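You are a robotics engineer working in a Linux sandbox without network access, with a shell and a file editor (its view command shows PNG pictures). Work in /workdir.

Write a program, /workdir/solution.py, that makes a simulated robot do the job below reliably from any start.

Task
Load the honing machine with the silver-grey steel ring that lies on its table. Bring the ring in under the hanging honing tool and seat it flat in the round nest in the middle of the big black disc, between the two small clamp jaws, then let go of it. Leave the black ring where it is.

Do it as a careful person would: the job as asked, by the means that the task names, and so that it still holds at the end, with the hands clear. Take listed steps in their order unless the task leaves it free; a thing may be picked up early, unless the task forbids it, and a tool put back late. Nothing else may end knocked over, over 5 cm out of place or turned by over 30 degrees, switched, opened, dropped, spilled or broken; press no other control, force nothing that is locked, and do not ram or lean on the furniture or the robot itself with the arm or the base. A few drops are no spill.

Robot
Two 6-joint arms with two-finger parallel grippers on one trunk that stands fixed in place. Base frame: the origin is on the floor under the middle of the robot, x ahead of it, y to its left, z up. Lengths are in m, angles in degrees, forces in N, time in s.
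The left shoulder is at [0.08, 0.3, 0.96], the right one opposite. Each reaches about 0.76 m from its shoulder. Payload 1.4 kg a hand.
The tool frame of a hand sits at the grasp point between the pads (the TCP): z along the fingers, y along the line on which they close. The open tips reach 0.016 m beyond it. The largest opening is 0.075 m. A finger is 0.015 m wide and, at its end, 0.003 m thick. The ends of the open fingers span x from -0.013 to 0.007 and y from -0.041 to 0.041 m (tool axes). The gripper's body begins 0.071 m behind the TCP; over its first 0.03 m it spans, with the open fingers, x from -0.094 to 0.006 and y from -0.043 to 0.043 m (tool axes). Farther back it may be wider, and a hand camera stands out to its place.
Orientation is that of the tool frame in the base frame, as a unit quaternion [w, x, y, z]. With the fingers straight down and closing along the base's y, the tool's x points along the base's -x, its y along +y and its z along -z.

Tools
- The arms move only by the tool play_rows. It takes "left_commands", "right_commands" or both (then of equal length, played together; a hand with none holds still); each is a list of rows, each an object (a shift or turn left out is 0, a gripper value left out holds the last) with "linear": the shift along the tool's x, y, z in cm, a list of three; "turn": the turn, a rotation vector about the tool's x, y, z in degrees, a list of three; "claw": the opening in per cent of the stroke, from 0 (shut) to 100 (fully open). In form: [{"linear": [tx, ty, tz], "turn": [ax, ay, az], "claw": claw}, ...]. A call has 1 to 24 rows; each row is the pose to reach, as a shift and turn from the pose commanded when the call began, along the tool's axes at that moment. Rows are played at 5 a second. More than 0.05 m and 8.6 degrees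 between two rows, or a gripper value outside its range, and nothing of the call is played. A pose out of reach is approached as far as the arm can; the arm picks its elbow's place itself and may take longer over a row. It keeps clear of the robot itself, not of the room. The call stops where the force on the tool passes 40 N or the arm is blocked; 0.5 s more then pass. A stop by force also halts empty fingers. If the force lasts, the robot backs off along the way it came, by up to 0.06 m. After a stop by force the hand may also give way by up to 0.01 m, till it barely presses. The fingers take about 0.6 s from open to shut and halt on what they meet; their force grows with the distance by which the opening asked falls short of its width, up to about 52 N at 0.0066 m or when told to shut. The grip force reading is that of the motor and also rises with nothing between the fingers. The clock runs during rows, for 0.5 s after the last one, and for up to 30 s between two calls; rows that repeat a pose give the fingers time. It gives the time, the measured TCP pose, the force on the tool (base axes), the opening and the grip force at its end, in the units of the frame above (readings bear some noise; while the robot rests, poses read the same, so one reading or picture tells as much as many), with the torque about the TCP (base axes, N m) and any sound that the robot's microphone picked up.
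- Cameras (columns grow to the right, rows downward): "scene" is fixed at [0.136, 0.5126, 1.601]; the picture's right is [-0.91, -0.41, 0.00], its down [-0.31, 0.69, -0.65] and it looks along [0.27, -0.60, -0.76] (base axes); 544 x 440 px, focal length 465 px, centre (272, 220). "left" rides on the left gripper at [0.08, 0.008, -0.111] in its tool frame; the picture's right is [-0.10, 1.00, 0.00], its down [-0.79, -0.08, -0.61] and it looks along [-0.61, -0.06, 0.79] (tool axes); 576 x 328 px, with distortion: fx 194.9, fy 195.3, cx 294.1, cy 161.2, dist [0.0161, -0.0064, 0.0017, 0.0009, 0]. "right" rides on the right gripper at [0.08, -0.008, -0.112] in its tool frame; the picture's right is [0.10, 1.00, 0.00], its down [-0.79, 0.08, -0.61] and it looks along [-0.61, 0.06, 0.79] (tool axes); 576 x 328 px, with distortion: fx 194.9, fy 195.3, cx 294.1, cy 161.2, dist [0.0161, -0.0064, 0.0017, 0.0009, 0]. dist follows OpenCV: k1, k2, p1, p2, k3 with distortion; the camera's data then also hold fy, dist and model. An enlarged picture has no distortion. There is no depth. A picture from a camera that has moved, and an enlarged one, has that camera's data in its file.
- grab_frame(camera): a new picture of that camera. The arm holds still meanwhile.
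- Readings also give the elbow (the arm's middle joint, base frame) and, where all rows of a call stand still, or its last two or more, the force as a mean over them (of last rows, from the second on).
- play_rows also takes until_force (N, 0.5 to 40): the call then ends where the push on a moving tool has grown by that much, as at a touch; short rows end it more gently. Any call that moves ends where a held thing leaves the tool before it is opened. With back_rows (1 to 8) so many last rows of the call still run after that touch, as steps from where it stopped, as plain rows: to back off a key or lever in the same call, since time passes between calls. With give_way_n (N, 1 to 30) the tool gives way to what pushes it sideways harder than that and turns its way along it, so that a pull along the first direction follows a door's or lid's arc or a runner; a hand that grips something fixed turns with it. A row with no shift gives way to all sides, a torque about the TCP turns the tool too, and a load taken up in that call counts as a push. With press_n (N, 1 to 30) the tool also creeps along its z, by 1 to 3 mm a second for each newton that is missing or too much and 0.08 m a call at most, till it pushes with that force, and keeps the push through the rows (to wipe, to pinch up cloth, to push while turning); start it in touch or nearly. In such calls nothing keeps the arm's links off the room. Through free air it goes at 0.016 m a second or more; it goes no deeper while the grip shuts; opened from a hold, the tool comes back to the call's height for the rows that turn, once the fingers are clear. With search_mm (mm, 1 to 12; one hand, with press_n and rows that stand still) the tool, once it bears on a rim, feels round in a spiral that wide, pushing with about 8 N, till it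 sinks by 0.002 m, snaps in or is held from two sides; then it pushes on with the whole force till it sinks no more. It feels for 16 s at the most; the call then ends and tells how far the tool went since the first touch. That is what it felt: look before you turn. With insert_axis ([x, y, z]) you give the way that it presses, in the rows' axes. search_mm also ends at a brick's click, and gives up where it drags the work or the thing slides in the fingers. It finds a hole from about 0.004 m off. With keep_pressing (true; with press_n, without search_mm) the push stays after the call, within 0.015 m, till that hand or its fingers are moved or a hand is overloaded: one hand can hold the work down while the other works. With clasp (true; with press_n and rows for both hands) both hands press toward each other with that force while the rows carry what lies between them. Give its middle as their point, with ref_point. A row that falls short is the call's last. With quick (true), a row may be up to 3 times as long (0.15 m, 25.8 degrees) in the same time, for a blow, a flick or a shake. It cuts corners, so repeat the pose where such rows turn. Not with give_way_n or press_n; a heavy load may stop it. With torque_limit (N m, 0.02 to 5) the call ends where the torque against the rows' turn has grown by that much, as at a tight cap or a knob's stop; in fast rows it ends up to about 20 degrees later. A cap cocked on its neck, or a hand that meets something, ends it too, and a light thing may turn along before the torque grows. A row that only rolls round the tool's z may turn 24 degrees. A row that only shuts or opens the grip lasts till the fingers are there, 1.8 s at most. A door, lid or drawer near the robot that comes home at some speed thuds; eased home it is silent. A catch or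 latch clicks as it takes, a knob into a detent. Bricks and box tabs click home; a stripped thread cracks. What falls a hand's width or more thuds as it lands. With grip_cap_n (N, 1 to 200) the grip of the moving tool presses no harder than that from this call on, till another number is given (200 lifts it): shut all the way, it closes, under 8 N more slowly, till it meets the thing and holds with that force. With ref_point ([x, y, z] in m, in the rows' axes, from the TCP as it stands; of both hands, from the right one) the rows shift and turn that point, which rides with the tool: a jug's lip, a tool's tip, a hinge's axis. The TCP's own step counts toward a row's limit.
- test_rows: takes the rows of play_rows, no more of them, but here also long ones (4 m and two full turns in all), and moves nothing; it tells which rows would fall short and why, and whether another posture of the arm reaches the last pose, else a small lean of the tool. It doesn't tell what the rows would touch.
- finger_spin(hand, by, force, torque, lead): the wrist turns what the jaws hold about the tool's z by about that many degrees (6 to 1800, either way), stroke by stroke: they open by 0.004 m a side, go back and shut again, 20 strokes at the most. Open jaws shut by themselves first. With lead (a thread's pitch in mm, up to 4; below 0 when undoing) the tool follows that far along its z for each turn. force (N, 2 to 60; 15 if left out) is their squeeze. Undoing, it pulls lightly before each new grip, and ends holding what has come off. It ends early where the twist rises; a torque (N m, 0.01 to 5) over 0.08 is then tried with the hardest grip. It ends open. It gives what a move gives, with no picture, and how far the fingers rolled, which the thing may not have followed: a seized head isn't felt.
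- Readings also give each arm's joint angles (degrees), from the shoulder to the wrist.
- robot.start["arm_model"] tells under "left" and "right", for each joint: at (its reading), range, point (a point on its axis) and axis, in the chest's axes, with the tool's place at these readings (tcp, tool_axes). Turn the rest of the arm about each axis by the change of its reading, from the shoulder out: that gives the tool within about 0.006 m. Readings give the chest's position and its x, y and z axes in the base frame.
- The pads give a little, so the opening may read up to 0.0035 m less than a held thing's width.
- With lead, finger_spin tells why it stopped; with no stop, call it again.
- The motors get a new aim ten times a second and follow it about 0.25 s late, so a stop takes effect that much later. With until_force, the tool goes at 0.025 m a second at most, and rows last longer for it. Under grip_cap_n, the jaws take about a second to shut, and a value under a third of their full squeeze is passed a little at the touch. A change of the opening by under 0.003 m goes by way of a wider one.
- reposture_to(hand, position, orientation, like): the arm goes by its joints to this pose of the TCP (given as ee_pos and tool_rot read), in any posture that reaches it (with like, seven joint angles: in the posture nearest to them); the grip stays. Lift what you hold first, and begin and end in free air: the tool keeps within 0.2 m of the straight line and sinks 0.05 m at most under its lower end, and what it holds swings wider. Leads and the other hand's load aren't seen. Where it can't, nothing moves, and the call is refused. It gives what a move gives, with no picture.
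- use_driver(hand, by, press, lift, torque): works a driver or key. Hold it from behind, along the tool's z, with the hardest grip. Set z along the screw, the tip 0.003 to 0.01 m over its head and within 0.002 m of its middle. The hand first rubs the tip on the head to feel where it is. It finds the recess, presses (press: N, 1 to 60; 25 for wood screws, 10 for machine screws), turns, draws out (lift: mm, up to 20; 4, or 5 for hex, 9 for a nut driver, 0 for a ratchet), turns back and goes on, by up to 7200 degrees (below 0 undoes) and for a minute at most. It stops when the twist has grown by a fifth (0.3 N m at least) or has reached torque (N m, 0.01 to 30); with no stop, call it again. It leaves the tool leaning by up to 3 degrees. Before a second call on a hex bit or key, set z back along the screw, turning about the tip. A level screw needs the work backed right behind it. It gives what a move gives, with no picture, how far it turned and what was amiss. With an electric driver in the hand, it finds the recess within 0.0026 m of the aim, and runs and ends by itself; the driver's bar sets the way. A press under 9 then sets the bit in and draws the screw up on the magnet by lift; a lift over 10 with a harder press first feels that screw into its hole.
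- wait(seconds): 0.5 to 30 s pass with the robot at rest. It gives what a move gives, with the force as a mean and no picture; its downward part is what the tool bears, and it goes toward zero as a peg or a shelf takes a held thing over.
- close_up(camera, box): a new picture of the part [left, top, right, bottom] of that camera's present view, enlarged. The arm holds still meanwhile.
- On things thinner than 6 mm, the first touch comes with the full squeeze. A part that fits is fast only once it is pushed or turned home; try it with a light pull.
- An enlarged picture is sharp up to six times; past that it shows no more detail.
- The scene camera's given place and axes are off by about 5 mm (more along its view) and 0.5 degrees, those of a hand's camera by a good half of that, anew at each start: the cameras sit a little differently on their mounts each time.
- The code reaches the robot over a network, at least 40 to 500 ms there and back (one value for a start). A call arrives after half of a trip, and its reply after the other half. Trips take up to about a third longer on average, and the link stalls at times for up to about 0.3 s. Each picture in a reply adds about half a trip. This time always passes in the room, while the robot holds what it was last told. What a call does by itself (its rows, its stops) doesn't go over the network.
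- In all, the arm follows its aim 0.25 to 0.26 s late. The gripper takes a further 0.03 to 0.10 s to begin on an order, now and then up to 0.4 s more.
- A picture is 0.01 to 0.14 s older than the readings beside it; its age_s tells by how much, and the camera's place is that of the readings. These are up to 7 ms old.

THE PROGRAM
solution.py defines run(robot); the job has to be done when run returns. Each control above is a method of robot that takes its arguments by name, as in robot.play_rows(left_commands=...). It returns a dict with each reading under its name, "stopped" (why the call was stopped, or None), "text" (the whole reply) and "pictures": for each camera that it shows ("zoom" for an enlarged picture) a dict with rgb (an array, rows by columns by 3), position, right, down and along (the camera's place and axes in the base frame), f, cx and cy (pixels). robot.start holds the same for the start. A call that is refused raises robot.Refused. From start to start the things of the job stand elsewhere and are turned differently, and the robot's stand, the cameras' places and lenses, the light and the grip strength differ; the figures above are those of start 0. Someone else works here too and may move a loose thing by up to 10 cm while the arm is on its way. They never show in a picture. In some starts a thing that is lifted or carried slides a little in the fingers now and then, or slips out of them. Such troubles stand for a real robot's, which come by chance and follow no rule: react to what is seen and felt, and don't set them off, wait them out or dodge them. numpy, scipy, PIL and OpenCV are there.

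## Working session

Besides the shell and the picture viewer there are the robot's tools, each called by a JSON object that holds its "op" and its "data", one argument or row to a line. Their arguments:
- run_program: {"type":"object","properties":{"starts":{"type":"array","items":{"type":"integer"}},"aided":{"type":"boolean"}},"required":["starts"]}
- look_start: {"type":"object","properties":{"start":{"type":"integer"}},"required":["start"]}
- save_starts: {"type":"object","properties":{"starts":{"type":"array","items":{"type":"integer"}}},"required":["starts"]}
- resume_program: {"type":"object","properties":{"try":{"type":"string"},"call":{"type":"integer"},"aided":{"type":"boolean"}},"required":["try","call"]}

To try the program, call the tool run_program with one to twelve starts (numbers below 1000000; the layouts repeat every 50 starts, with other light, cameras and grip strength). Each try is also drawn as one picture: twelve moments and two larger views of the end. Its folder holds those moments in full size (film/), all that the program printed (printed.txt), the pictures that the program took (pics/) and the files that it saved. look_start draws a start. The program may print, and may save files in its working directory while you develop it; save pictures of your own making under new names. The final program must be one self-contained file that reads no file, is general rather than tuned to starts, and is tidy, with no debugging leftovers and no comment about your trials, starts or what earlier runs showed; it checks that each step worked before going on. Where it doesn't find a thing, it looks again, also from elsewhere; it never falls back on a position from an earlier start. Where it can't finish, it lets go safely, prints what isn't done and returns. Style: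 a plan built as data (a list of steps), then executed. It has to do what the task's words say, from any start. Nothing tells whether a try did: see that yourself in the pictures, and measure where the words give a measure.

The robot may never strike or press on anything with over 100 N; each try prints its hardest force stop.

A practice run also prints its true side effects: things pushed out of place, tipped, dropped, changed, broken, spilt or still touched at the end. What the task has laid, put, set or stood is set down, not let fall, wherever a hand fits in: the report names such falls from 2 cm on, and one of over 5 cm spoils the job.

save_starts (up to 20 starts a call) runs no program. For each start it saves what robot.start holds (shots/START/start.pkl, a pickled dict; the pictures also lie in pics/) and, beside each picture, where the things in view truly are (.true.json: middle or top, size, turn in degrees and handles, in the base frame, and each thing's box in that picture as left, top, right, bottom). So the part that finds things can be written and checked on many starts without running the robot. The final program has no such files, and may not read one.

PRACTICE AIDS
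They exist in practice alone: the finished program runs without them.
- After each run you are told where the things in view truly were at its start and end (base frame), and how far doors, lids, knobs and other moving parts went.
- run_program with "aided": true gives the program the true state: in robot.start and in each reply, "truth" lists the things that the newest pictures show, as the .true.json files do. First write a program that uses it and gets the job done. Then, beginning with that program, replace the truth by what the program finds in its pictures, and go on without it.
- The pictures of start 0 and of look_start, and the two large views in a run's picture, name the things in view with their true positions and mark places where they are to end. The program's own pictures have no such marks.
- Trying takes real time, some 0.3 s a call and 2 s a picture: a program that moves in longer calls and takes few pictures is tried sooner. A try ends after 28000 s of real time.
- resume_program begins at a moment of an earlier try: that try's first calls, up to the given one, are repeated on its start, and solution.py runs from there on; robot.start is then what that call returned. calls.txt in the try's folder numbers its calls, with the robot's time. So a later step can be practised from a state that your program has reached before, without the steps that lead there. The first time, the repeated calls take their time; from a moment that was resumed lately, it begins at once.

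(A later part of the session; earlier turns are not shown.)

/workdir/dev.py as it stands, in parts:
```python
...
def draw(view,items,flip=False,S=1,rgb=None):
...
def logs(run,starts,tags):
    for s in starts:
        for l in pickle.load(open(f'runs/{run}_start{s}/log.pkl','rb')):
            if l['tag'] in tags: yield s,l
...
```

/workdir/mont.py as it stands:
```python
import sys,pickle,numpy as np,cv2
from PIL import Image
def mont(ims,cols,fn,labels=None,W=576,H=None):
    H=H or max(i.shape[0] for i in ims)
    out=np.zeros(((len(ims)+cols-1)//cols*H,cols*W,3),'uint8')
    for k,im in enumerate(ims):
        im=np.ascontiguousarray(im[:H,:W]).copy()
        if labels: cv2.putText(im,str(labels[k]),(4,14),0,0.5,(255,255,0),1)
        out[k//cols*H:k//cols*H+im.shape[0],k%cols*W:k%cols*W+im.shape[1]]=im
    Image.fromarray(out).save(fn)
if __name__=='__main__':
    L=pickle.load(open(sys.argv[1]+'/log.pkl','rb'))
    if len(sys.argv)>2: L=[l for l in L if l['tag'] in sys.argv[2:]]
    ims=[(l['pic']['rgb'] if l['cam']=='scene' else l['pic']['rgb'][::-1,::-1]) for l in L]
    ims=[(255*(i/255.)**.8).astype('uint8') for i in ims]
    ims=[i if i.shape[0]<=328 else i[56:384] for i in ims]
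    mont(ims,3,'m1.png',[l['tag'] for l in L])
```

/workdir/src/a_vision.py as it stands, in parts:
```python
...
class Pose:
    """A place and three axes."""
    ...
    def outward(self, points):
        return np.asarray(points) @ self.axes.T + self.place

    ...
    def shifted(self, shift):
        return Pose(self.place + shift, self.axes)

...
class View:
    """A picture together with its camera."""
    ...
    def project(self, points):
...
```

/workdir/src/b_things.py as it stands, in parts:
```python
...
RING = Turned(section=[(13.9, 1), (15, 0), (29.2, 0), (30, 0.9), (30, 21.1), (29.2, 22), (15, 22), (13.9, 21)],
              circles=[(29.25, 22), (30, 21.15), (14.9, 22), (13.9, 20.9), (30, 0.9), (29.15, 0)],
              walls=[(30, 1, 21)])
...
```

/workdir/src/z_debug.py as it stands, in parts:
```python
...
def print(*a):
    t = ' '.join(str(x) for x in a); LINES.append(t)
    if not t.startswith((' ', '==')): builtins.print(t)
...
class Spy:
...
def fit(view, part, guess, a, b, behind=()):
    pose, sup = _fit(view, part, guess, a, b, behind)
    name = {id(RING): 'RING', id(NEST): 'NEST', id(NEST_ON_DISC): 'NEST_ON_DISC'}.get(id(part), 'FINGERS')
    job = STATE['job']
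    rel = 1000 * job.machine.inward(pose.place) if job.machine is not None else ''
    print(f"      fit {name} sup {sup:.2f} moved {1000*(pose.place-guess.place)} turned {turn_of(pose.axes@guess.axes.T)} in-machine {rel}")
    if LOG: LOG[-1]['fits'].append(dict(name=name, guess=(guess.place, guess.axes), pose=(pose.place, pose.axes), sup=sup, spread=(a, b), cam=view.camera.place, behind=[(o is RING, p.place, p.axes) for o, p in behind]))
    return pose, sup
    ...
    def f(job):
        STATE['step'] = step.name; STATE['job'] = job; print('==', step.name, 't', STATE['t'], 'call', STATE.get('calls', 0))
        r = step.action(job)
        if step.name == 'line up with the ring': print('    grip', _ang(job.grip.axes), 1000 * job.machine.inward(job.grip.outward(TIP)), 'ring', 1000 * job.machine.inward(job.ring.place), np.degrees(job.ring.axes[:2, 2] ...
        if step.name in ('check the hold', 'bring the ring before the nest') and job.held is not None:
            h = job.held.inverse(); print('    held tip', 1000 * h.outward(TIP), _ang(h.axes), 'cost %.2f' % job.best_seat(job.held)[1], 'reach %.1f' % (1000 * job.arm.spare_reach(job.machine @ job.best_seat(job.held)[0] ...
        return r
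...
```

View /workdir/runs/018_start63/film.png

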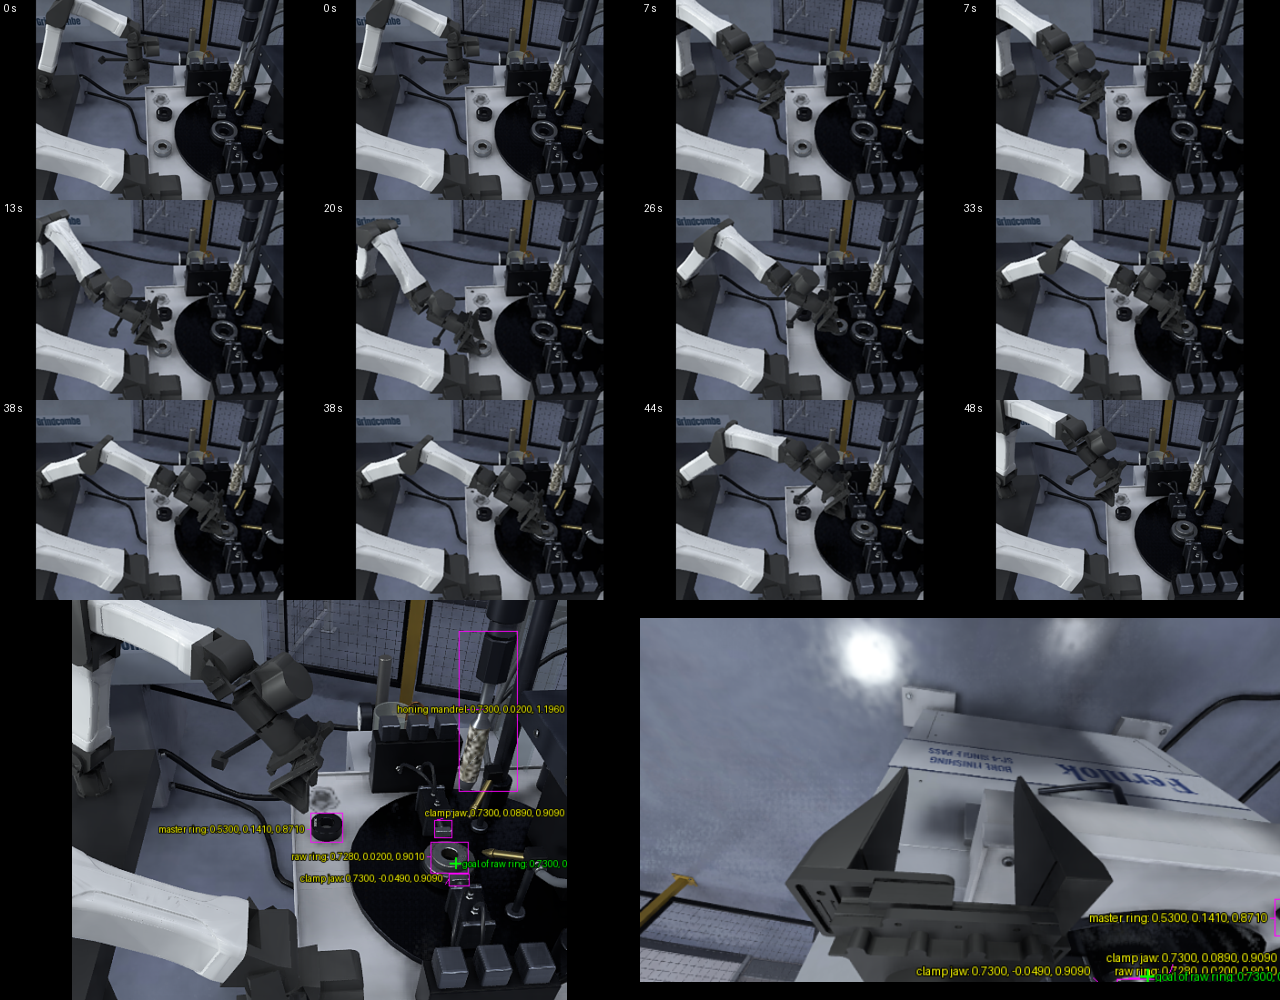

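```bash
cd /workdir && sed -n '/== bring the ring under/,$p' runs/018_start11/debug.txt | grep -v "fit " | sed 's/  */ /g' | cut -c1-240; echo; sed -n '/== bring the ring before/,$p' runs/018_start20/debug.txt | sed 's/  */ /g' | cut -c1-240 | head -90
```

```text
== bring the ring under the tool t 34.6 call 20
 #21 t39.7 miss [-0.6 -0.7 -3.7] hand [-14. 4.4 37.6] [-22.3 66.7 0.1] ask [-8.1 9. -9. 9. -9. -9. ] got [-8. 9. -9. 9. -9. -9.] lag [-0.3 0.7 -0.3 0.1 -0.3 -0.4] elb 32.1 w 59.2 L1.0 TRUE ring [ 2. -2. 11.] tilt 3
== centre the ring over the nest t 39.7 call 21
 SEEN ring [ 2. -1.9 11. ] tilt [-2.3 0.3] tip [-3.4 -0.8 13.3] [-0. 64. 0.] TRUE ring [ 2. -2. 11.] tilt 3
 #23 t42.3 miss [-1.2 0.1 -2.9] hand [-16.1 5.7 39.9] [-22. 65.5 0.6] ask [ 0. -0.9 0. 1. 0.3 0. ] got [ 0. -1.1 0.5 1.1 0.3 0. ] lag [-0.1 -1. -0.7 0.3 0.5 -0.1] elb 32.6 w 59.2 L1.0 TRUE ring [-1. 1. 15.] tilt 3
 SEEN ring [-2.4 1.1 14.6] tilt [-2. 0.1] tip [-1.5 -0.5 13. ] [-0. 63.7 0. ] TRUE ring [-1. 1. 15.] tilt 3
 #25 t45.2 miss [ 0.4 -0. -1.9] hand [-13.1 4.5 41.8] [-22.1 66.9 0.6] ask [ 0. 0. 0. -1.2 0. 0. ] got [ 0. 0. 0.5 -1.7 0. 0. ] lag [-0. -0.1 -0.8 -0.1 0.2 -0.1] elb 33.1 w 59.2 L1.0 TRUE ring [ 2. 0. 19.] tilt 4
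 SEEN ring [ 3.2 -0.5 18.8] tilt [-3.7 0.8] tip [-3.7 -0.9 12.2] [-0. 63.1 0. ] TRUE ring [ 2. 0. 19.] tilt 4
 #27 t48.0 miss [-1. -0.4 -1.7] hand [-16.8 5.3 36.8] [-22.3 65.5 0.6] ask [ 0. 0. 0. 1. -0.2 0. ] got [ 0. -0.4 1.1 0.5 -0.3 0. ] lag [-0. 0.3 -1.4 1.1 -0.1 -0.1] elb 34.2 w 59.2 L1.0 TRUE ring [-1. 1. 13.] tilt 3
 SEEN ring [-2.6 0.8 12.5] tilt [-1.9 0.1] tip [-1.7 -0.6 12.9] [-0. 63.7 0. ] TRUE ring [-1. 1. 13.] tilt 3
 #29 t50.8 miss [ 0.1 -0.4 -1.3] hand [-13.7 4.3 39.2] [-22.3 66.6 0.6] ask [ 0. 0. 0. -1.1 0. 0. ] got [ 0. 0.1 -0.1 -1.1 -0.1 0. ] lag [-0. 0.1 -0.2 -0.3 0.2 -0.1] elb 34.1 w 59.1 L1.0 TRUE ring [ 2. -1. 11.] tilt 3
 SEEN ring [ 0.8 -0.8 10.3] tilt [-1.7 0. ] tip [-3. -0.6 17.7] [-0. 65.1 0. ] TRUE ring [ 2. -1. 11.] tilt 3
== lower the ring into the nest t 50.8 call 30
 #31 t53.5 miss [2.2 0.4 8.6] hand [-12.7 4.2 36.7] [-22.4 67.1 0.6] ask [0. 1. 0. 0. 0. 0.] got [ 0. 0.2 0.6 -1.2 0.1 0. ] lag [-0. 1.9 -0.8 1.5 0.1 -0.1] elb 34.7 w 59.1 L1.0 TRUE ring [ 3. -2. 9.] tilt 2
 SEEN ring [ 3.9 -1.9 9.2] tilt [-1.1 -0.1] tip [-4.4 -0.6 17.6] [-0. 66.2 0. ] TRUE ring [ 3. -2. 9.] tilt 2
lower the ring into the nest: the ring has not gone into the nest
== centre the ring over the nest t 53.5 call 32
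 SEEN ring [ 4.1 -2. 9.4] tilt [-1.4 0. ] tip [-4.5 -0.6 17.4] [-0. 65.9 0. ] TRUE ring [ 3. -2. 9.] tilt 2
 #34 t56.9 miss [-1.3 0.3 -5.7] hand [-17. 6. 42.4] [-22.3 66.1 0.5] ask [ 0. -1.3 0. 1.8 0. 0. ] got [ 0. -1.3 0.8 1.6 0. 0. ] lag [-0. -1. -1.1 1. 0.2 -0.1] elb 35.5 w 59.1 L1.0 TRUE ring [-1. 1. 12.] tilt 1
 SEEN ring [-2. 0.8 11.6] tilt [-0.5 -0.4] tip [-3.2 -0.3 17.4] [-0. 65.7 0. ] TRUE ring [-1. 1. 12.] tilt 1
 #36 t59.5 miss [-0.5 -0.1 -1.5] hand [-15.5 5.3 42. ] [-22.4 66.7 0.5] ask [ 0. 0. 0. -0.8 0. 0. ] got [ 0. -0.1 0.3 -1. 0. 0. ] lag [-0. 0. -0.6 -0.1 0.2 -0.1] elb 35.8 w 59.1 L1.0 TRUE ring [ 0. 0. 14.] tilt 2
 SEEN ring [-1. 0.2 13.9] tilt [-1.2 -0.1] tip [-3.1 -0.4 17.4] [-0. 65.7 0. ] TRUE ring [ 0. 0. 14.] tilt 2
 #38 t62.0 miss [-1. 0.3 -1.3] hand [-15.4 5.9 43.9] [-22.3 66.9 0.5] ask [ 0. 0. 0. -0.5 0. 0. ] got [ 0. 0. 0. 0. -0.1 0. ] lag [-0. 0.1 -0.4 -0.7 0.3 -0.1] elb 35.8 w 59.1 L1.0 TRUE ring [ 1. 0. 15.] tilt 2
 SEEN ring [-0.7 0.1 15. ] tilt [-1.3 0.1] tip [-2.6 -0.3 17.6] [-0. 65.6 0. ] TRUE ring [ 1. 0. 15.] tilt 2
== lower the ring into the nest t 62.0 call 39
 #40 t64.9 miss [1.4 0.6 1. ] hand [-15.1 5.4 27.8] [-22.3 65.7 0.6] ask [0. 1.4 0. 0. 0. 0. ] got [ 0. 1.6 -0.5 0. 0.1 0. ] lag [-0. 0.9 0.2 0.1 0.1 -0.1] elb 35.3 w 59.1 L1.0 TRUE ring [1. 0. 0.] tilt 0
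 SEEN ring [ 0.3 0.1 -0.2] tilt [ 1.1 -1. ] tip [-4. -0.6 16.8] [-0. 67.1 0. ] TRUE ring [1. 0. 0.] tilt 0
 #42 t67.3 miss [-0.5 0.1 -1.7] hand [-15.6 5.5 26.6] [-22.2 65.2 0.6] ask [0. 0. 0. 0. 0. 0.] got [ 0. 0.4 -0.8 0.9 0.1 0. ] lag [-0. -0.1 0.6 -0.8 0.1 -0.1] elb 34.5 w 59.1 L0.0 TRUE ring [0. 0. 0.] tilt 0
== let go t 67.3 call 42
 #44 t72.3 miss [ 0.8 0.2 -0.6] hand [-73.5 29.1 84.4] [-22.4 65.2 0.9] ask [ 0. -9. 9. -7.8 0. -0.1] got [ 0. -9. 9. -8. 0. -0.3] lag [ 0. -1. 0.2 -0.2 0.3 -0. ] elb 66.5 w 68.4 L0.0 TRUE ring [0. 0. 0.] tilt 0
== check the seat t 72.3 call 44
 #45 t74.6 miss [-0. 2.5 -2.9] hand [-95.3 29.3 77.1] [-15.4 49.6 0.1] ask [ 2.2 8.8 -9. 9. 6.4 6.6] got [ 2. 9. -9. 9. 6.6 6.7] lag [ 0.4 0.8 -0.4 0.5 0.4 0.2] elb 40.8 w 68.4 L0.0 TRUE ring [0. 0. 0.] tilt 0
== withdraw t 74.6 call 46
 #47 t78.7 miss [-0.6 0.1 1.2] hand [-241. 68.8 121.2] [-15.6 40.1 0.3] ask [ 3.2 -9. 9. 4.8 0.4 3.1] got [ 3.3 -9. 9. 4.9 0.7 3.2] lag [ 0.1 -0.7 0.2 0.6 0.2 0.2] elb 78.9 w 68.4 L0.0 TRUE ring [0. 0. 0.] tilt 0
Done: the ring lies flat in the nest.

== bring the ring before the nest t 33.1 call 20
 #21 t37.4 miss [0.3 0.4 1.7] hand [-101.7 1.3 47.9] [-8.5 62.4 0.1] ask [-9. 9. -9. 9. 9. 6.8] got [-9. 9. -9. 9. 9. 6.8] lag [-0.2 0.8 -0.5 0.3 0.3 0.2] elb 81.5 w 59.2 L1.0 TRUE ring [-88. -12. 23.] tilt 2
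 fit RING sup 0.54 moved [-0.8 0.5 -0.3] turned [1. 0. 0.] in-machine [-95.3 0.8 23.4]
 fit RING sup 0.54 moved [-0.9 0.5 -0.3] turned [1. 0.1 0. ] in-machine [-95.4 0.8 23.4]
 fit RING sup 0.54 moved [-0.9 0.5 6.7] turned [1. 0.1 0. ] in-machine [-95.4 0.8 23.4]
 fit NEST sup 0.61 moved [-6.1 10.5 2.7] turned [ 0.6 -1.4 0. ] in-machine [-6.1 10.5 2.7]
 fit NEST sup 0.61 moved [-6.1 10.5 2.7] turned [ 0.6 -1.4 0. ] in-machine [-6.1 10.5 2.7]
 fit NEST sup 0.61 moved [-6.1 10.5 -9.3] turned [ 0.6 -1.4 0. ] in-machine [-6.1 10.5 2.7]
 fit NEST sup 0.61 moved [-6.1 10.5 14.7] turned [ 0.6 -1.4 0. ] in-machine [-6.1 10.5 2.7]
 SEEN ring [-88.8 -9.6 22.9] tilt [1.5 0.5] tip [ 5.3 -0.2 12.3] [-0. 62.6 0. ] TRUE ring [-88. -12. 23.] tilt 2
 held tip [ 5.3 -0.2 12.3] [-0. 62.6 0. ] cost 0.22 reach 30.0 seat [-0.1 -1. -9.7]
== bring the ring under the tool t 37.4 call 22
 #23 t42.5 miss [0.3 0.4 1.4] hand [-5.5 0.7 44.7] [-9.7 65.1 -0.4] ask [-5.8 9. -9. 3. -5.3 -5.2] got [-5.8 9. -9. 3.5 -5.3 -5.3] lag [-0.2 0.8 -0.1 -0.1 -0.3 -0.4] elb 56.1 w 59.2 L1.0 TRUE ring [ 2. -4. 20.] tilt 2
== centre the ring over the nest t 42.5 call 23
 fit RING sup 0.49 moved [0.5 0.2 0.5] turned [ 1.2 -1. 0.1] in-machine [ 2.3 -0.3 20.9]
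 fit RING sup 0.50 moved [0.5 0.2 0.5] turned [ 1.2 -1.1 0.1] in-machine [ 2.3 -0.3 21. ]
 fit RING sup 0.50 moved [0.5 0.2 7.4] turned [ 1.2 -0.9 0.1] in-machine [ 2.3 -0.3 20.9]
 fit RING sup 0.56 moved [0.4 0.2 0.6] turned [ 1.2 -0.8 0.1] in-machine [ 2.3 -0.2 21.1]
 fit RING sup 0.56 moved [0.5 0.2 0.7] turned [ 1.2 -1.1 0.1] in-machine [ 2.4 -0.2 21.2]
 fit RING sup 0.56 moved [0.4 0.2 7.6] turned [ 1.2 -0.9 0.1] in-machine [ 2.3 -0.2 21.1]
 fit NEST sup 0.53 moved [0.2 3.5 0.9] turned [ 0.2 -0.5 0. ] in-machine [0.2 3.5 0.9]
 fit NEST sup 0.53 moved [0.2 3.5 0.9] turned [ 0.2 -0.5 0. ] in-machine [0.2 3.5 0.9]
 fit NEST sup 0.53 moved [ 0.2 3.5 -11.1] turned [ 0.2 -0.5 0. ] in-machine [0.2 3.5 0.9]
 fit NEST sup 0.53 moved [ 0.2 3.5 12.9] turned [ 0.2 -0.5 0. ] in-machine [0.2 3.5 0.9]
centre the ring over the nest: the ring and the nest are not both seen
== lift the ring t 46.3 call 27
 #28 t47.8 miss [1.7 0.2 2.5] hand [-3.6 0.3 46.1] [-9.7 65.8 -0.6] ask [-0. 0. 0.1 -0.1 0. 0. ] got [ 0. -0.1 0.4 -1.1 0.1 -0.1] lag [-0.3 1. 0. 0.3 -0.2 -0.3] elb 56.4 w 59.2 L1.0 TRUE ring [ 4. -4. 21.] tilt 3
== check the hold t 47.8 call 28
 fit RING sup 0.52 moved [ 0.5 -0. -0.6] turned [1.3 0.5 0.1] in-machine [ 4.8 -1.1 21.9]
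 fit RING sup 0.52 moved [ 0.5 -0. -0.7] turned [1.3 0.6 0.1] in-machine [ 4.8 -1.1 21.9]
 fit RING sup 0.52 moved [ 0.5 -0. 6.3] turned [1.3 0.6 0.1] in-machine [ 4.8 -1.1 21.9]
 held tip [ 4.4 -0. 12.4] [-0. 62.7 0. ] cost 0.18 reach 30.0 seat [ 0. 0. -9.7]
== bring the ring before the nest t 47.8 call 29
 #30 t51.5 miss [0.6 0.7 0.3] hand [-101.3 1.3 46.9] [-8.5 63.1 -0. ] ask [ 5.7 -9. 9. -7.2 5.9 4.1] got [ 5.6 -9. 9. -7.9 5.9 3.8] lag [ 0.3 -0.9 0.1 0.2 0.3 0.5] elb 87.9 w 59.2 L1.0 TRUE ring [-93. 0. 22.] tilt 1
 fit RING sup 0.53 moved [-0.7 0.5 0.4] turned [ 0.9 -1.3 0. ] in-machine [-94.7 0.7 22.7]
 fit RING sup 0.54 moved [-0.7 0.5 0.4] turned [ 1. -1.3 0. ] in-machine [-94.7 0.8 22.7]
 fit RING sup 0.53 moved [-0.4 0.4 7.4] turned [ 0.9 -1.4 0. ] in-machine [-94.4 0.7 22.7]
 fit NEST sup 0.61 moved [-1.8 -3.5 0.8] turned [-0. -0.1 0. ] in-machine [-1.8 -3.5 0.8]
 fit NEST sup 0.61 moved [-1.8 -3.5 0.9] turned [-0. -0.1 0. ] in-machine [-1.8 -3.5 0.9]
 fit NEST sup 0.61 moved [ -1.8 -3.5 -11.2] turned [-0. -0.1 0. ] in-machine [-1.8 -3.5 0.8]
 fit NEST sup 0.61 moved [-1.8 -3.5 12.9] turned [-0. -0.1 0. ] in-machine [-1.8 -3.5 0.9]
 SEEN ring [-92.9 4.1 22. ] tilt [-1.4 0.2] tip [ 5.4 -0.2 11.9] [-0. 61.6 0. ] TRUE ring [-93. 0. 22.] tilt 1
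 held tip [ 5.4 -0.2 11.9] [-0. 61.6 0. ] cost 0.30 reach 30.0 seat [-0.1 -1. -9.8]
== bring the ring under the tool t 51.5 call 31
 #32 t57.4 miss [-0.6 0. 0.9] hand [-6.1 0.7 44. ] [-9.9 63.8 -0.6] ask [-5.3 9. -9. 9. -6. -3.2] got [-5.3 9. -9. 9. -6.1 -3.1] lag [-0.2 0.9 -0.2 0.1 -0.2 -0.4] elb 54.0 w 59.2 L1.0 TRUE ring [-1. -7. 20.] tilt 1
== centre the ring over the nest t 57.4 call 32
 fit RING sup 0.47 moved [0.4 0.3 0.2] turned [ 1.3 -0.5 0.1] in-machine [ 1.2 -0.2 20.1]
 fit RING sup 0.48 moved [0.4 0.3 0.2] turned [ 1.3 -0.6 0.1] in-machine [ 1.2 -0.2 20.1]
 fit RING sup 0.48 moved [0.4 0.3 7.2] turned [ 1.3 -0.5 0.1] in-machine [ 1.2 -0.2 20. ]
 fit RING sup 0.53 moved [ 0. 0.3 -0. ] turned [1.1 0.3 0. ] in-machine [ 0.9 -0.2 19.9]
 fit RING sup 0.52 moved [0.2 0.3 0.1] turned [1.3 0. 0. ] in-machine [ 1.1 -0.2 20. ]
 fit RING sup 0.52 moved [-0.1 0.3 6.8] turned [1.2 0.7 0. ] in-machine [ 0.8 -0.2 19.7]
 fit NEST sup 0.53 moved [2.2 6.9 0.2] turned [ 0.1 -0.4 0. ] in-machine [2.2 6.9 0.2]
 fit NEST sup 0.53 moved [2.2 7. 0.2] turned [ 0.1 -0.4 0. ] in-machine [2.2 7. 0.2]
 fit NEST sup 0.53 moved [ 2.2 7. -11.8] turned [ 0.1 -0.4 0. ] in-machine [2.2 7. 0.2]
 fit NEST sup 0.53 moved [ 2.2 7. 12.2] turned [ 0.1 -0.4 0. ] in-machine [2.2 7. 0.2]
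centre the ring over the nest: the ring and the nest are not both seen
== lift the ring t 61.0 call 36
 #37 t62.5 miss [0.6 0.8 1.4] hand [-5. 1.3 45.5] [-9.9 63.8 -0.6] ask [-0. -0.1 -0. 0. 0. 0.1] got [-0.1 0. -0.5 0.4 0. 0.1] lag [-0.2 0.5 0.1 -0.2 -0.1 -0.2] elb 53.5 w 59.2 L1.0 TRUE ring [ 0. -7. 21.] tilt 1
== check the hold t 62.5 call 37
 fit RING sup 0.50 moved [ 0.7 -0. -0.1] turned [1.1 0.3 0. ] in-machine [ 2.6 0.2 21.3]
 fit RING sup 0.50 moved [ 0.6 -0. -0.1] turned [1.2 0.3 0. ] in-machine [ 2.6 0.2 21.2]
 fit RING sup 0.50 moved [ 0.6 -0. 6.9] turned [1.2 0.4 0. ] in-machine [ 2.6 0.2 21.2]
 held tip [ 4.5 -0.2 12.1] [-0. 62.5 0. ] cost 0.20 reach 30.0 seat [ 0. 0. -9.8]
== bring the ring before the nest t 62.5 call 38
 #39 t65.9 miss [ 0.7 -0.8 -0.1] hand [-101.9 -0.2 46.3] [-8.6 62.6 0.1] ask [ 5.9 -9. 9. -9. 6.4 3.7] got [ 6.1 -9. 9. -9. 6.5 3.6] lag [ 0.1 -1.1 0.6 -0.4 0.3 0.3] elb 87.2 w 59.2 L1.0 TRUE ring [-96. -5. 22.] tilt 1
 fit RING sup 0.56 moved [-1. 0.2 0.4] turned [ 0.9 -0.8 -0. ] in-machine [-95.8 -0.8 22.4]
 fit RING sup 0.55 moved [-1. 0.1 0.4] turned [ 0.9 -0.8 -0. ] in-machine [-95.8 -0.8 22.3]
 fit RING sup 0.56 moved [-1. 0.2 7.4] turned [ 0.9 -0.8 -0. ] in-machine [-95.8 -0.8 22.4]
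 fit NEST sup 0.61 moved [ 0.3 -0.1 0.2] turned [0. 0. 0.] in-machine [ 0.3 -0.1 0.2]
 fit NEST sup 0.61 moved [ 0.3 -0.1 0.2] turned [-0. 0. 0.] in-machine [ 0.3 -0.1 0.2]
 fit NEST sup 0.61 moved [ 0.3 -0.1 -11.8] turned [-0. 0. 0.] in-machine [ 0.3 -0.1 0.2]
 fit NEST sup 0.61 moved [ 0.3 -0.1 12.2] turned [-0. 0. 0.] in-machine [ 0.3 -0.1 0.2]
 SEEN ring [-96.1 -0.9 22.1] tilt [-0.8 -0. ] tip [ 5.7 -0. 11.6] [-0. 61.9 0. ] TRUE ring [-96. -5. 22.] tilt 1
 held tip [ 5.7 -0. 11.6] [-0. 61.9 0. ] cost 0.26 reach 30.0 seat [-0.1 -1. -9.8]
== bring the ring under the tool t 65.9 call 40
 #41 t71.6 miss [-0.6 1.1 -0.9] hand [-5.4 1.8 41.9] [-10. 64.2 -0.7] ask [-6. 9. -9. 9. -6.3 -3.8] got [-6.1 9. -9. 9. -6.6 -3.7] lag [-0.2 1. -0.6 0.5 -0.1 -0.5] elb 55.1 w 59.2 L1.0 TRUE ring [ 0. -6. 18.] tilt 1
== centre the ring over the nest t 71.6 call 41
 fit RING sup 0.50 moved [0.8 0.3 0.1] turned [ 1.1 -0.7 0.1] in-machine [ 2. 0.6 18.3]
 fit RING sup 0.50 moved [0.8 0.2 0.1] turned [ 1.2 -0.8 0.1] in-machine [ 2.1 0.6 18.3]
 fit RING sup 0.50 moved [0.8 0.3 7.1] turned [ 1.2 -0.7 0.1] in-machine [ 2. 0.6 18.3]
 fit NEST sup 0.60 moved [ 2.1 6.9 -0.2] turned [ 0.2 -0.3 0. ] in-machine [ 2.1 6.9 -0.2]
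 fit NEST sup 0.60 moved [ 2.1 6.9 -0.2] turned [ 0.2 -0.3 0. ] in-machine [ 2.1 6.9 -0.2]
 fit NEST sup 0.60 moved [ 2.1 6.9 -12.2] turned [ 0.2 -0.3 0. ] in-machine [ 2.1 6.9 -0.2]
 fit NEST sup 0.60 moved [ 2.1 6.9 11.8] turned [ 0.2 -0.3 0. ] in-machine [ 2.1 6.9 -0.2]
 SEEN ring [ 0. -6.4 18.5] tilt [-2.5 1.4] tip [ 5. -0.1 11.5] [-0. 61.3 0. ] TRUE ring [ 0. -6. 18.] tilt 1
 #43 t75.5 miss [-0. 0.3 0.4] hand [-7.5 0.4 41.8] [-8.2 64. 0.1] ask [0. 0. 0. 0.4 1.8 0. ] got [ 0. 0. 0. 0.4 2. -0.1] lag [-0. -0. -0. 0.5 0.3 0. ] elb 55.1 w 59.2 L1.0 TRUE ring [ 1. 1. 17.] tilt 2
 fit RING sup 0.53 moved [-0.6 0.4 -0.3] turned [1.2 1. 0.1] in-machine [-0.6 -0.1 17.9]
 fit RING sup 0.54 moved [-0.6 0.4 -0.3] turned [1.2 1. 0.1] in-machine [-0.7 -0.1 17.8]
 fit RING sup 0.54 moved [-0.6 0.4 6.7] turned [1.2 1.1 0.1] in-machine [-0.7 -0.1 17.8]
```

```bash
cd /workdir && python3 mont.py runs/018_start20 "bring the ring before " "centre the ring over t"
```

```text
(no output)
```

View /workdir/m1.png

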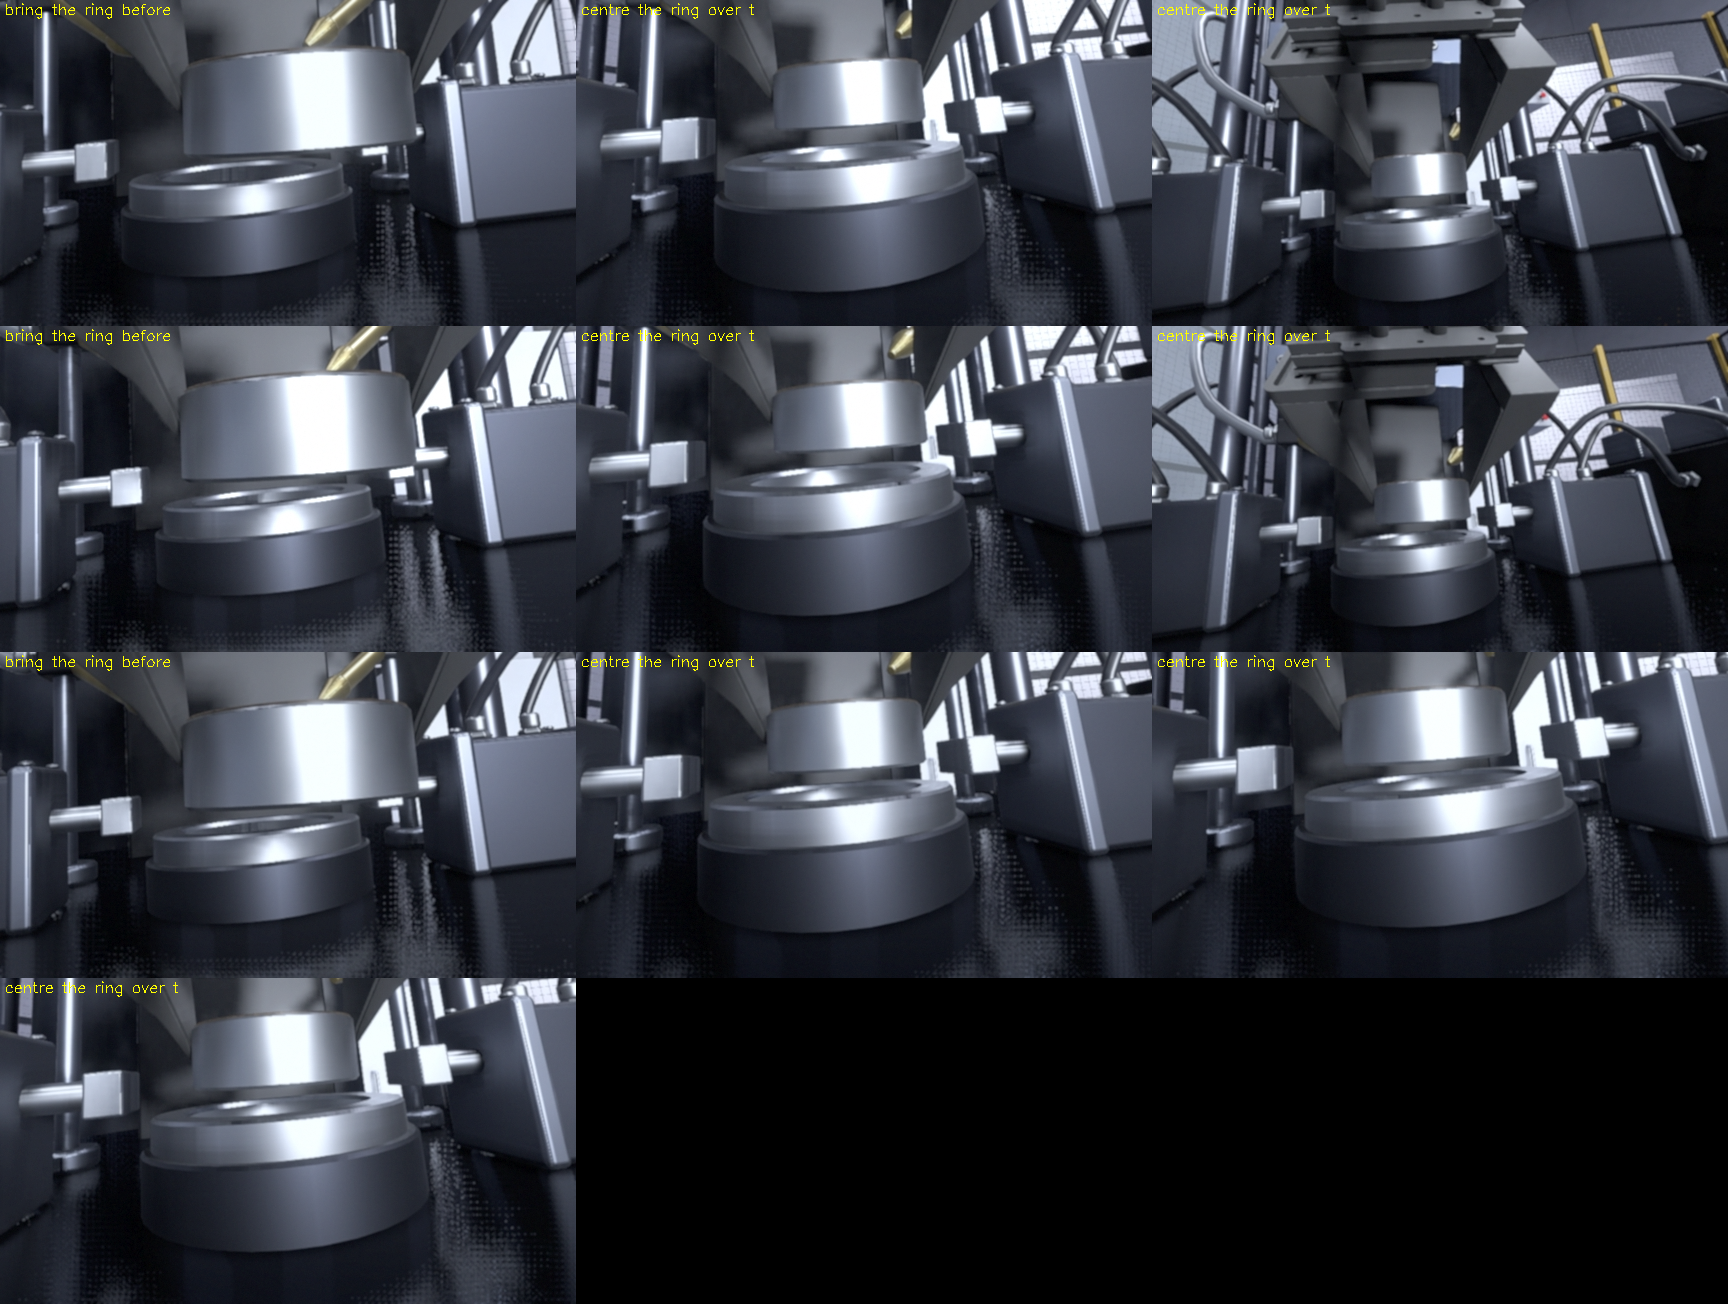

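```bash
cd /workdir && cat dev.py; sed -n '/== centre/,$p' runs/018_start11/debug.txt | grep -E "fit |SEEN" | sed 's/  */ /g' | cut -c1-200 | head -40
```

```text
import pickle,json,sys,time,glob
from mont import mont
for f in sorted(glob.glob('/workdir/src/[a-y]_*.py')): exec(compile(open(f).read(),f,'exec'))
np.set_printoptions(precision=2,suppress=True,linewidth=200)
def tr(truth,name):
    t=[t for t in truth if t['name']==name][0]; return np.array(t.get('centre',t.get('top')))
def draw(view,items,flip=False,S=1,rgb=None):
    im=(255*((view.grey[...,None].repeat(3,2) if rgb is None else rgb)/255.)**.7).astype('uint8')
    if S!=1: im=cv2.resize(im,None,fx=S,fy=S,interpolation=cv2.INTER_CUBIC)
    im=np.ascontiguousarray(im)
    for k,(part,pose) in enumerate(items):
        a,b=part.edges(pose.inward(view.camera.place))
        for u in view.project(pose.outward((a+b)/2)):
            u=np.round((u+.5)*S-.5).astype(int)
            if 0<=u[0]<im.shape[1] and 0<=u[1]<im.shape[0]: im[u[1]:u[1]+2,u[0]:u[0]+2]=[(255,0,0),(0,255,0),(255,0,255)][k%3]
    return im[::-1,::-1] if flip else im
def logs(run,starts,tags):
    for s in starts:
        for l in pickle.load(open(f'runs/{run}_start{s}/log.pkl','rb')):
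            if l['tag'] in tags: yield s,l
def tilt(p): return np.degrees(p.axes[:2,2])
 fit RING sup 0.59 moved [ 0.9 -0.1 -2. ] turned [-1. -2.5 -0. ] in-machine [ 1.6 -1.1 13.2]
 fit RING sup 0.59 moved [ 1. -0.1 -2. ] turned [-1.1 -2.5 -0. ] in-machine [ 1.6 -1.1 13.1]
 fit RING sup 0.59 moved [ 0.8 -0. 4.9] turned [-1.1 -2.5 -0. ] in-machine [ 1.4 -1. 13.1]
 fit NEST sup 0.66 moved [-0.3 0.7 2.1] turned [-0.6 -0.2 0. ] in-machine [-0.3 0.7 2.1]
 SEEN ring [ 2. -1.9 11. ] tilt [-2.3 0.3] tip [-3.4 -0.8 13.3] [-0. 64. 0.] TRUE ring [ 2. -2. 11.] tilt 3
 fit RING sup 0.60 moved [-1.8 0.4 0.3] turned [ 0.2 -0.4 0. ] in-machine [-2.7 1.2 15.4]
 fit RING sup 0.60 moved [-1.8 0.4 0.3] turned [ 0.3 -0.4 0. ] in-machine [-2.7 1.1 15.4]
 fit RING sup 0.59 moved [ 1. -0.3 7.6] turned [-0.1 -1. -0. ] in-machine [ 0.1 0.4 15.7]
 fit NEST sup 0.68 moved [-0.3 -0.1 0.8] turned [-0. 0.1 0. ] in-machine [-0.3 -0.1 0.8]
 SEEN ring [-2.4 1.1 14.6] tilt [-2. 0.1] tip [-1.5 -0.5 13. ] [-0. 63.7 0. ] TRUE ring [-1. 1. 15.] tilt 3
 fit RING sup 0.62 moved [ 2.3 -0.5 1. ] turned [-0.1 -0.6 -0. ] in-machine [ 3.2 -0.9 18.6]
 fit RING sup 0.62 moved [ 2.3 -0.5 1. ] turned [-0.1 -0.6 0. ] in-machine [ 3.2 -0.9 18.6]
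 fit RING sup 0.56 moved [-0.7 0.3 7.5] turned [ 0.2 -0.1 0. ] in-machine [ 0.1 -0.2 18.1]
 fit NEST sup 0.67 moved [-0.1 -0.4 -0.3] turned [-0. -0.1 0. ] in-machine [-0.1 -0.4 -0.3]
 SEEN ring [ 3.2 -0.5 18.8] tilt [-3.7 0.8] tip [-3.7 -0.9 12.2] [-0. 63.1 0. ] TRUE ring [ 2. 0. 19.] tilt 4
 fit RING sup 0.58 moved [-2. 0.7 -0.8] turned [0.6 0.4 0. ] in-machine [-3. 0.7 12.4]
 fit RING sup 0.60 moved [-2. 0.7 -0.8] turned [0.6 0.5 0. ] in-machine [-3.1 0.8 12.4]
 fit RING sup 0.60 moved [-2. 0.7 6.2] turned [0.6 0.5 0. ] in-machine [-3.1 0.7 12.4]
 fit NEST sup 0.67 moved [-0.5 -0.2 -0.2] turned [-0. -0. 0.] in-machine [-0.5 -0.2 -0.2]
 SEEN ring [-2.6 0.8 12.5] tilt [-1.9 0.1] tip [-1.7 -0.6 12.9] [-0. 63.7 0. ] TRUE ring [-1. 1. 13.] tilt 3
 fit RING sup 0.57 moved [ 1.3 -1. -3.7] turned [-1.9 -0.3 -0.1] in-machine [ 1.6 -1.5 11.3]
 fit RING sup 0.61 moved [ 1. -0.7 -4.8] turned [-1. 1.9 -0.1] in-machine [ 1.3 -1.3 10.2]
 fit RING sup 0.61 moved [ 0.9 -0.7 2.2] turned [-1. 1.9 -0.1] in-machine [ 1.3 -1.2 10.2]
 fit NEST sup 0.65 moved [ 0.6 -0.1 -0.1] turned [0. 0. 0.] in-machine [ 0.6 -0.1 -0.1]
 SEEN ring [ 0.8 -0.8 10.3] tilt [-1.7 0. ] tip [-3. -0.6 17.7] [-0. 65.1 0. ] TRUE ring [ 2. -1. 11.] tilt 3
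 fit RING sup 0.65 moved [ 1. -0.5 0.1] turned [ 0.1 1.1 -0. ] in-machine [ 3.6 -1.6 7.9]
 fit NEST sup 0.65 moved [-0.3 0.3 -1.3] turned [0.1 0. 0. ] in-machine [-0.3 0.3 -1.3]
 SEEN ring [ 3.9 -1.9 9.2] tilt [-1.1 -0.1] tip [-4.4 -0.6 17.6] [-0. 66.2 0. ] TRUE ring [ 3. -2. 9.] tilt 2
 fit RING sup 0.64 moved [ 0.1 -0.2 0.1] turned [-0.6 -0.1 -0. ] in-machine [ 4. -2. 9.4]
 fit NEST sup 0.65 moved [-0.1 0.1 -0.1] turned [0. 0.1 0. ] in-machine [-0.1 0.1 -0.1]
 SEEN ring [ 4.1 -2. 9.4] tilt [-1.4 0. ] tip [-4.5 -0.6 17.4] [-0. 65.9 0. ] TRUE ring [ 3. -2. 9.] tilt 2
 fit RING sup 0.63 moved [-1.2 0.2 0. ] turned [-0.4 -0.1 -0. ] in-machine [-2.3 0.5 13.5]
 fit NEST sup 0.66 moved [-0.3 -0.3 1.9] turned [-0.1 -0.1 0. ] in-machine [-0.3 -0.3 1.9]
 SEEN ring [-2. 0.8 11.6] tilt [-0.5 -0.4] tip [-3.2 -0.3 17.4] [-0. 65.7 0. ] TRUE ring [-1. 1. 12.] tilt 1
 fit RING sup 0.61 moved [-0.1 0.1 0. ] turned [-0.3 0.1 -0. ] in-machine [-0.5 -0.2 13.3]
 fit RING sup 0.61 moved [-0.1 0.1 0. ] turned [-0.3 0.1 -0. ] in-machine [-0.6 -0.2 13.3]
 fit RING sup 0.60 moved [-0.1 0. 7. ] turned [-0.4 0.1 -0. ] in-machine [-0.5 -0.3 13.3]
 fit NEST sup 0.67 moved [ 0.5 -0.4 -0.7] turned [0. 0. 0.] in-machine [ 0.5 -0.4 -0.7]
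 SEEN ring [-1. 0.2 13.9] tilt [-1.2 -0.1] tip [-3.1 -0.4 17.4] [-0. 65.7 0. ] TRUE ring [ 0. 0. 14.] tilt 2
 fit RING sup 0.62 moved [-0.4 0. -0.2] turned [-0.4 0.1 -0. ] in-machine [-0.8 0.4 15.1]
```

```bash
cd /workdir && cat > t11.py <<'E'
from dev import *
ims=[]
for s,l in list(logs('018',[11],['centre the ring over t']))[:6]:
    v=View(l['pic']); f=max([f for f in l['fits'] if f['name']=='RING'],key=lambda f:f['sup'])
    v.camera=Pose(f['cam'],v.camera.axes)
    # camera axes: recover twist from the log is not possible, so refit
    v=View(l['pic'])
    g=Pose(*f['pose']).shifted(v.camera.place-f['cam'])
    p,sup=fit(v,RING,g,0.006,5)
    c=v.project(p.outward([0,0,.011])); S=4
    im=draw(v,[(RING,p)],S=S,rgb=l['pic']['rgb'].astype(float))
    x,y=(c*S).astype(int); im=im[max(0,y-190):y+190,max(0,x-400):x+400][::-1,::-1]
    ims.append(im); print(sup,1000*np.linalg.norm(p.outward([0,0,.011])-v.camera.place))
mont(ims,2,'m1.png',W=800)
E
python3 t11.py
```

```text
0.612448845440425 149.53290312491617
0.6120665729913891 147.72357264281447
0.5705942012697629 150.08357506101254
0.599471379900626 136.9265922727784
0.6139007106689498 148.2126318490494
0.6090736824946119 155.68789752640023
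```

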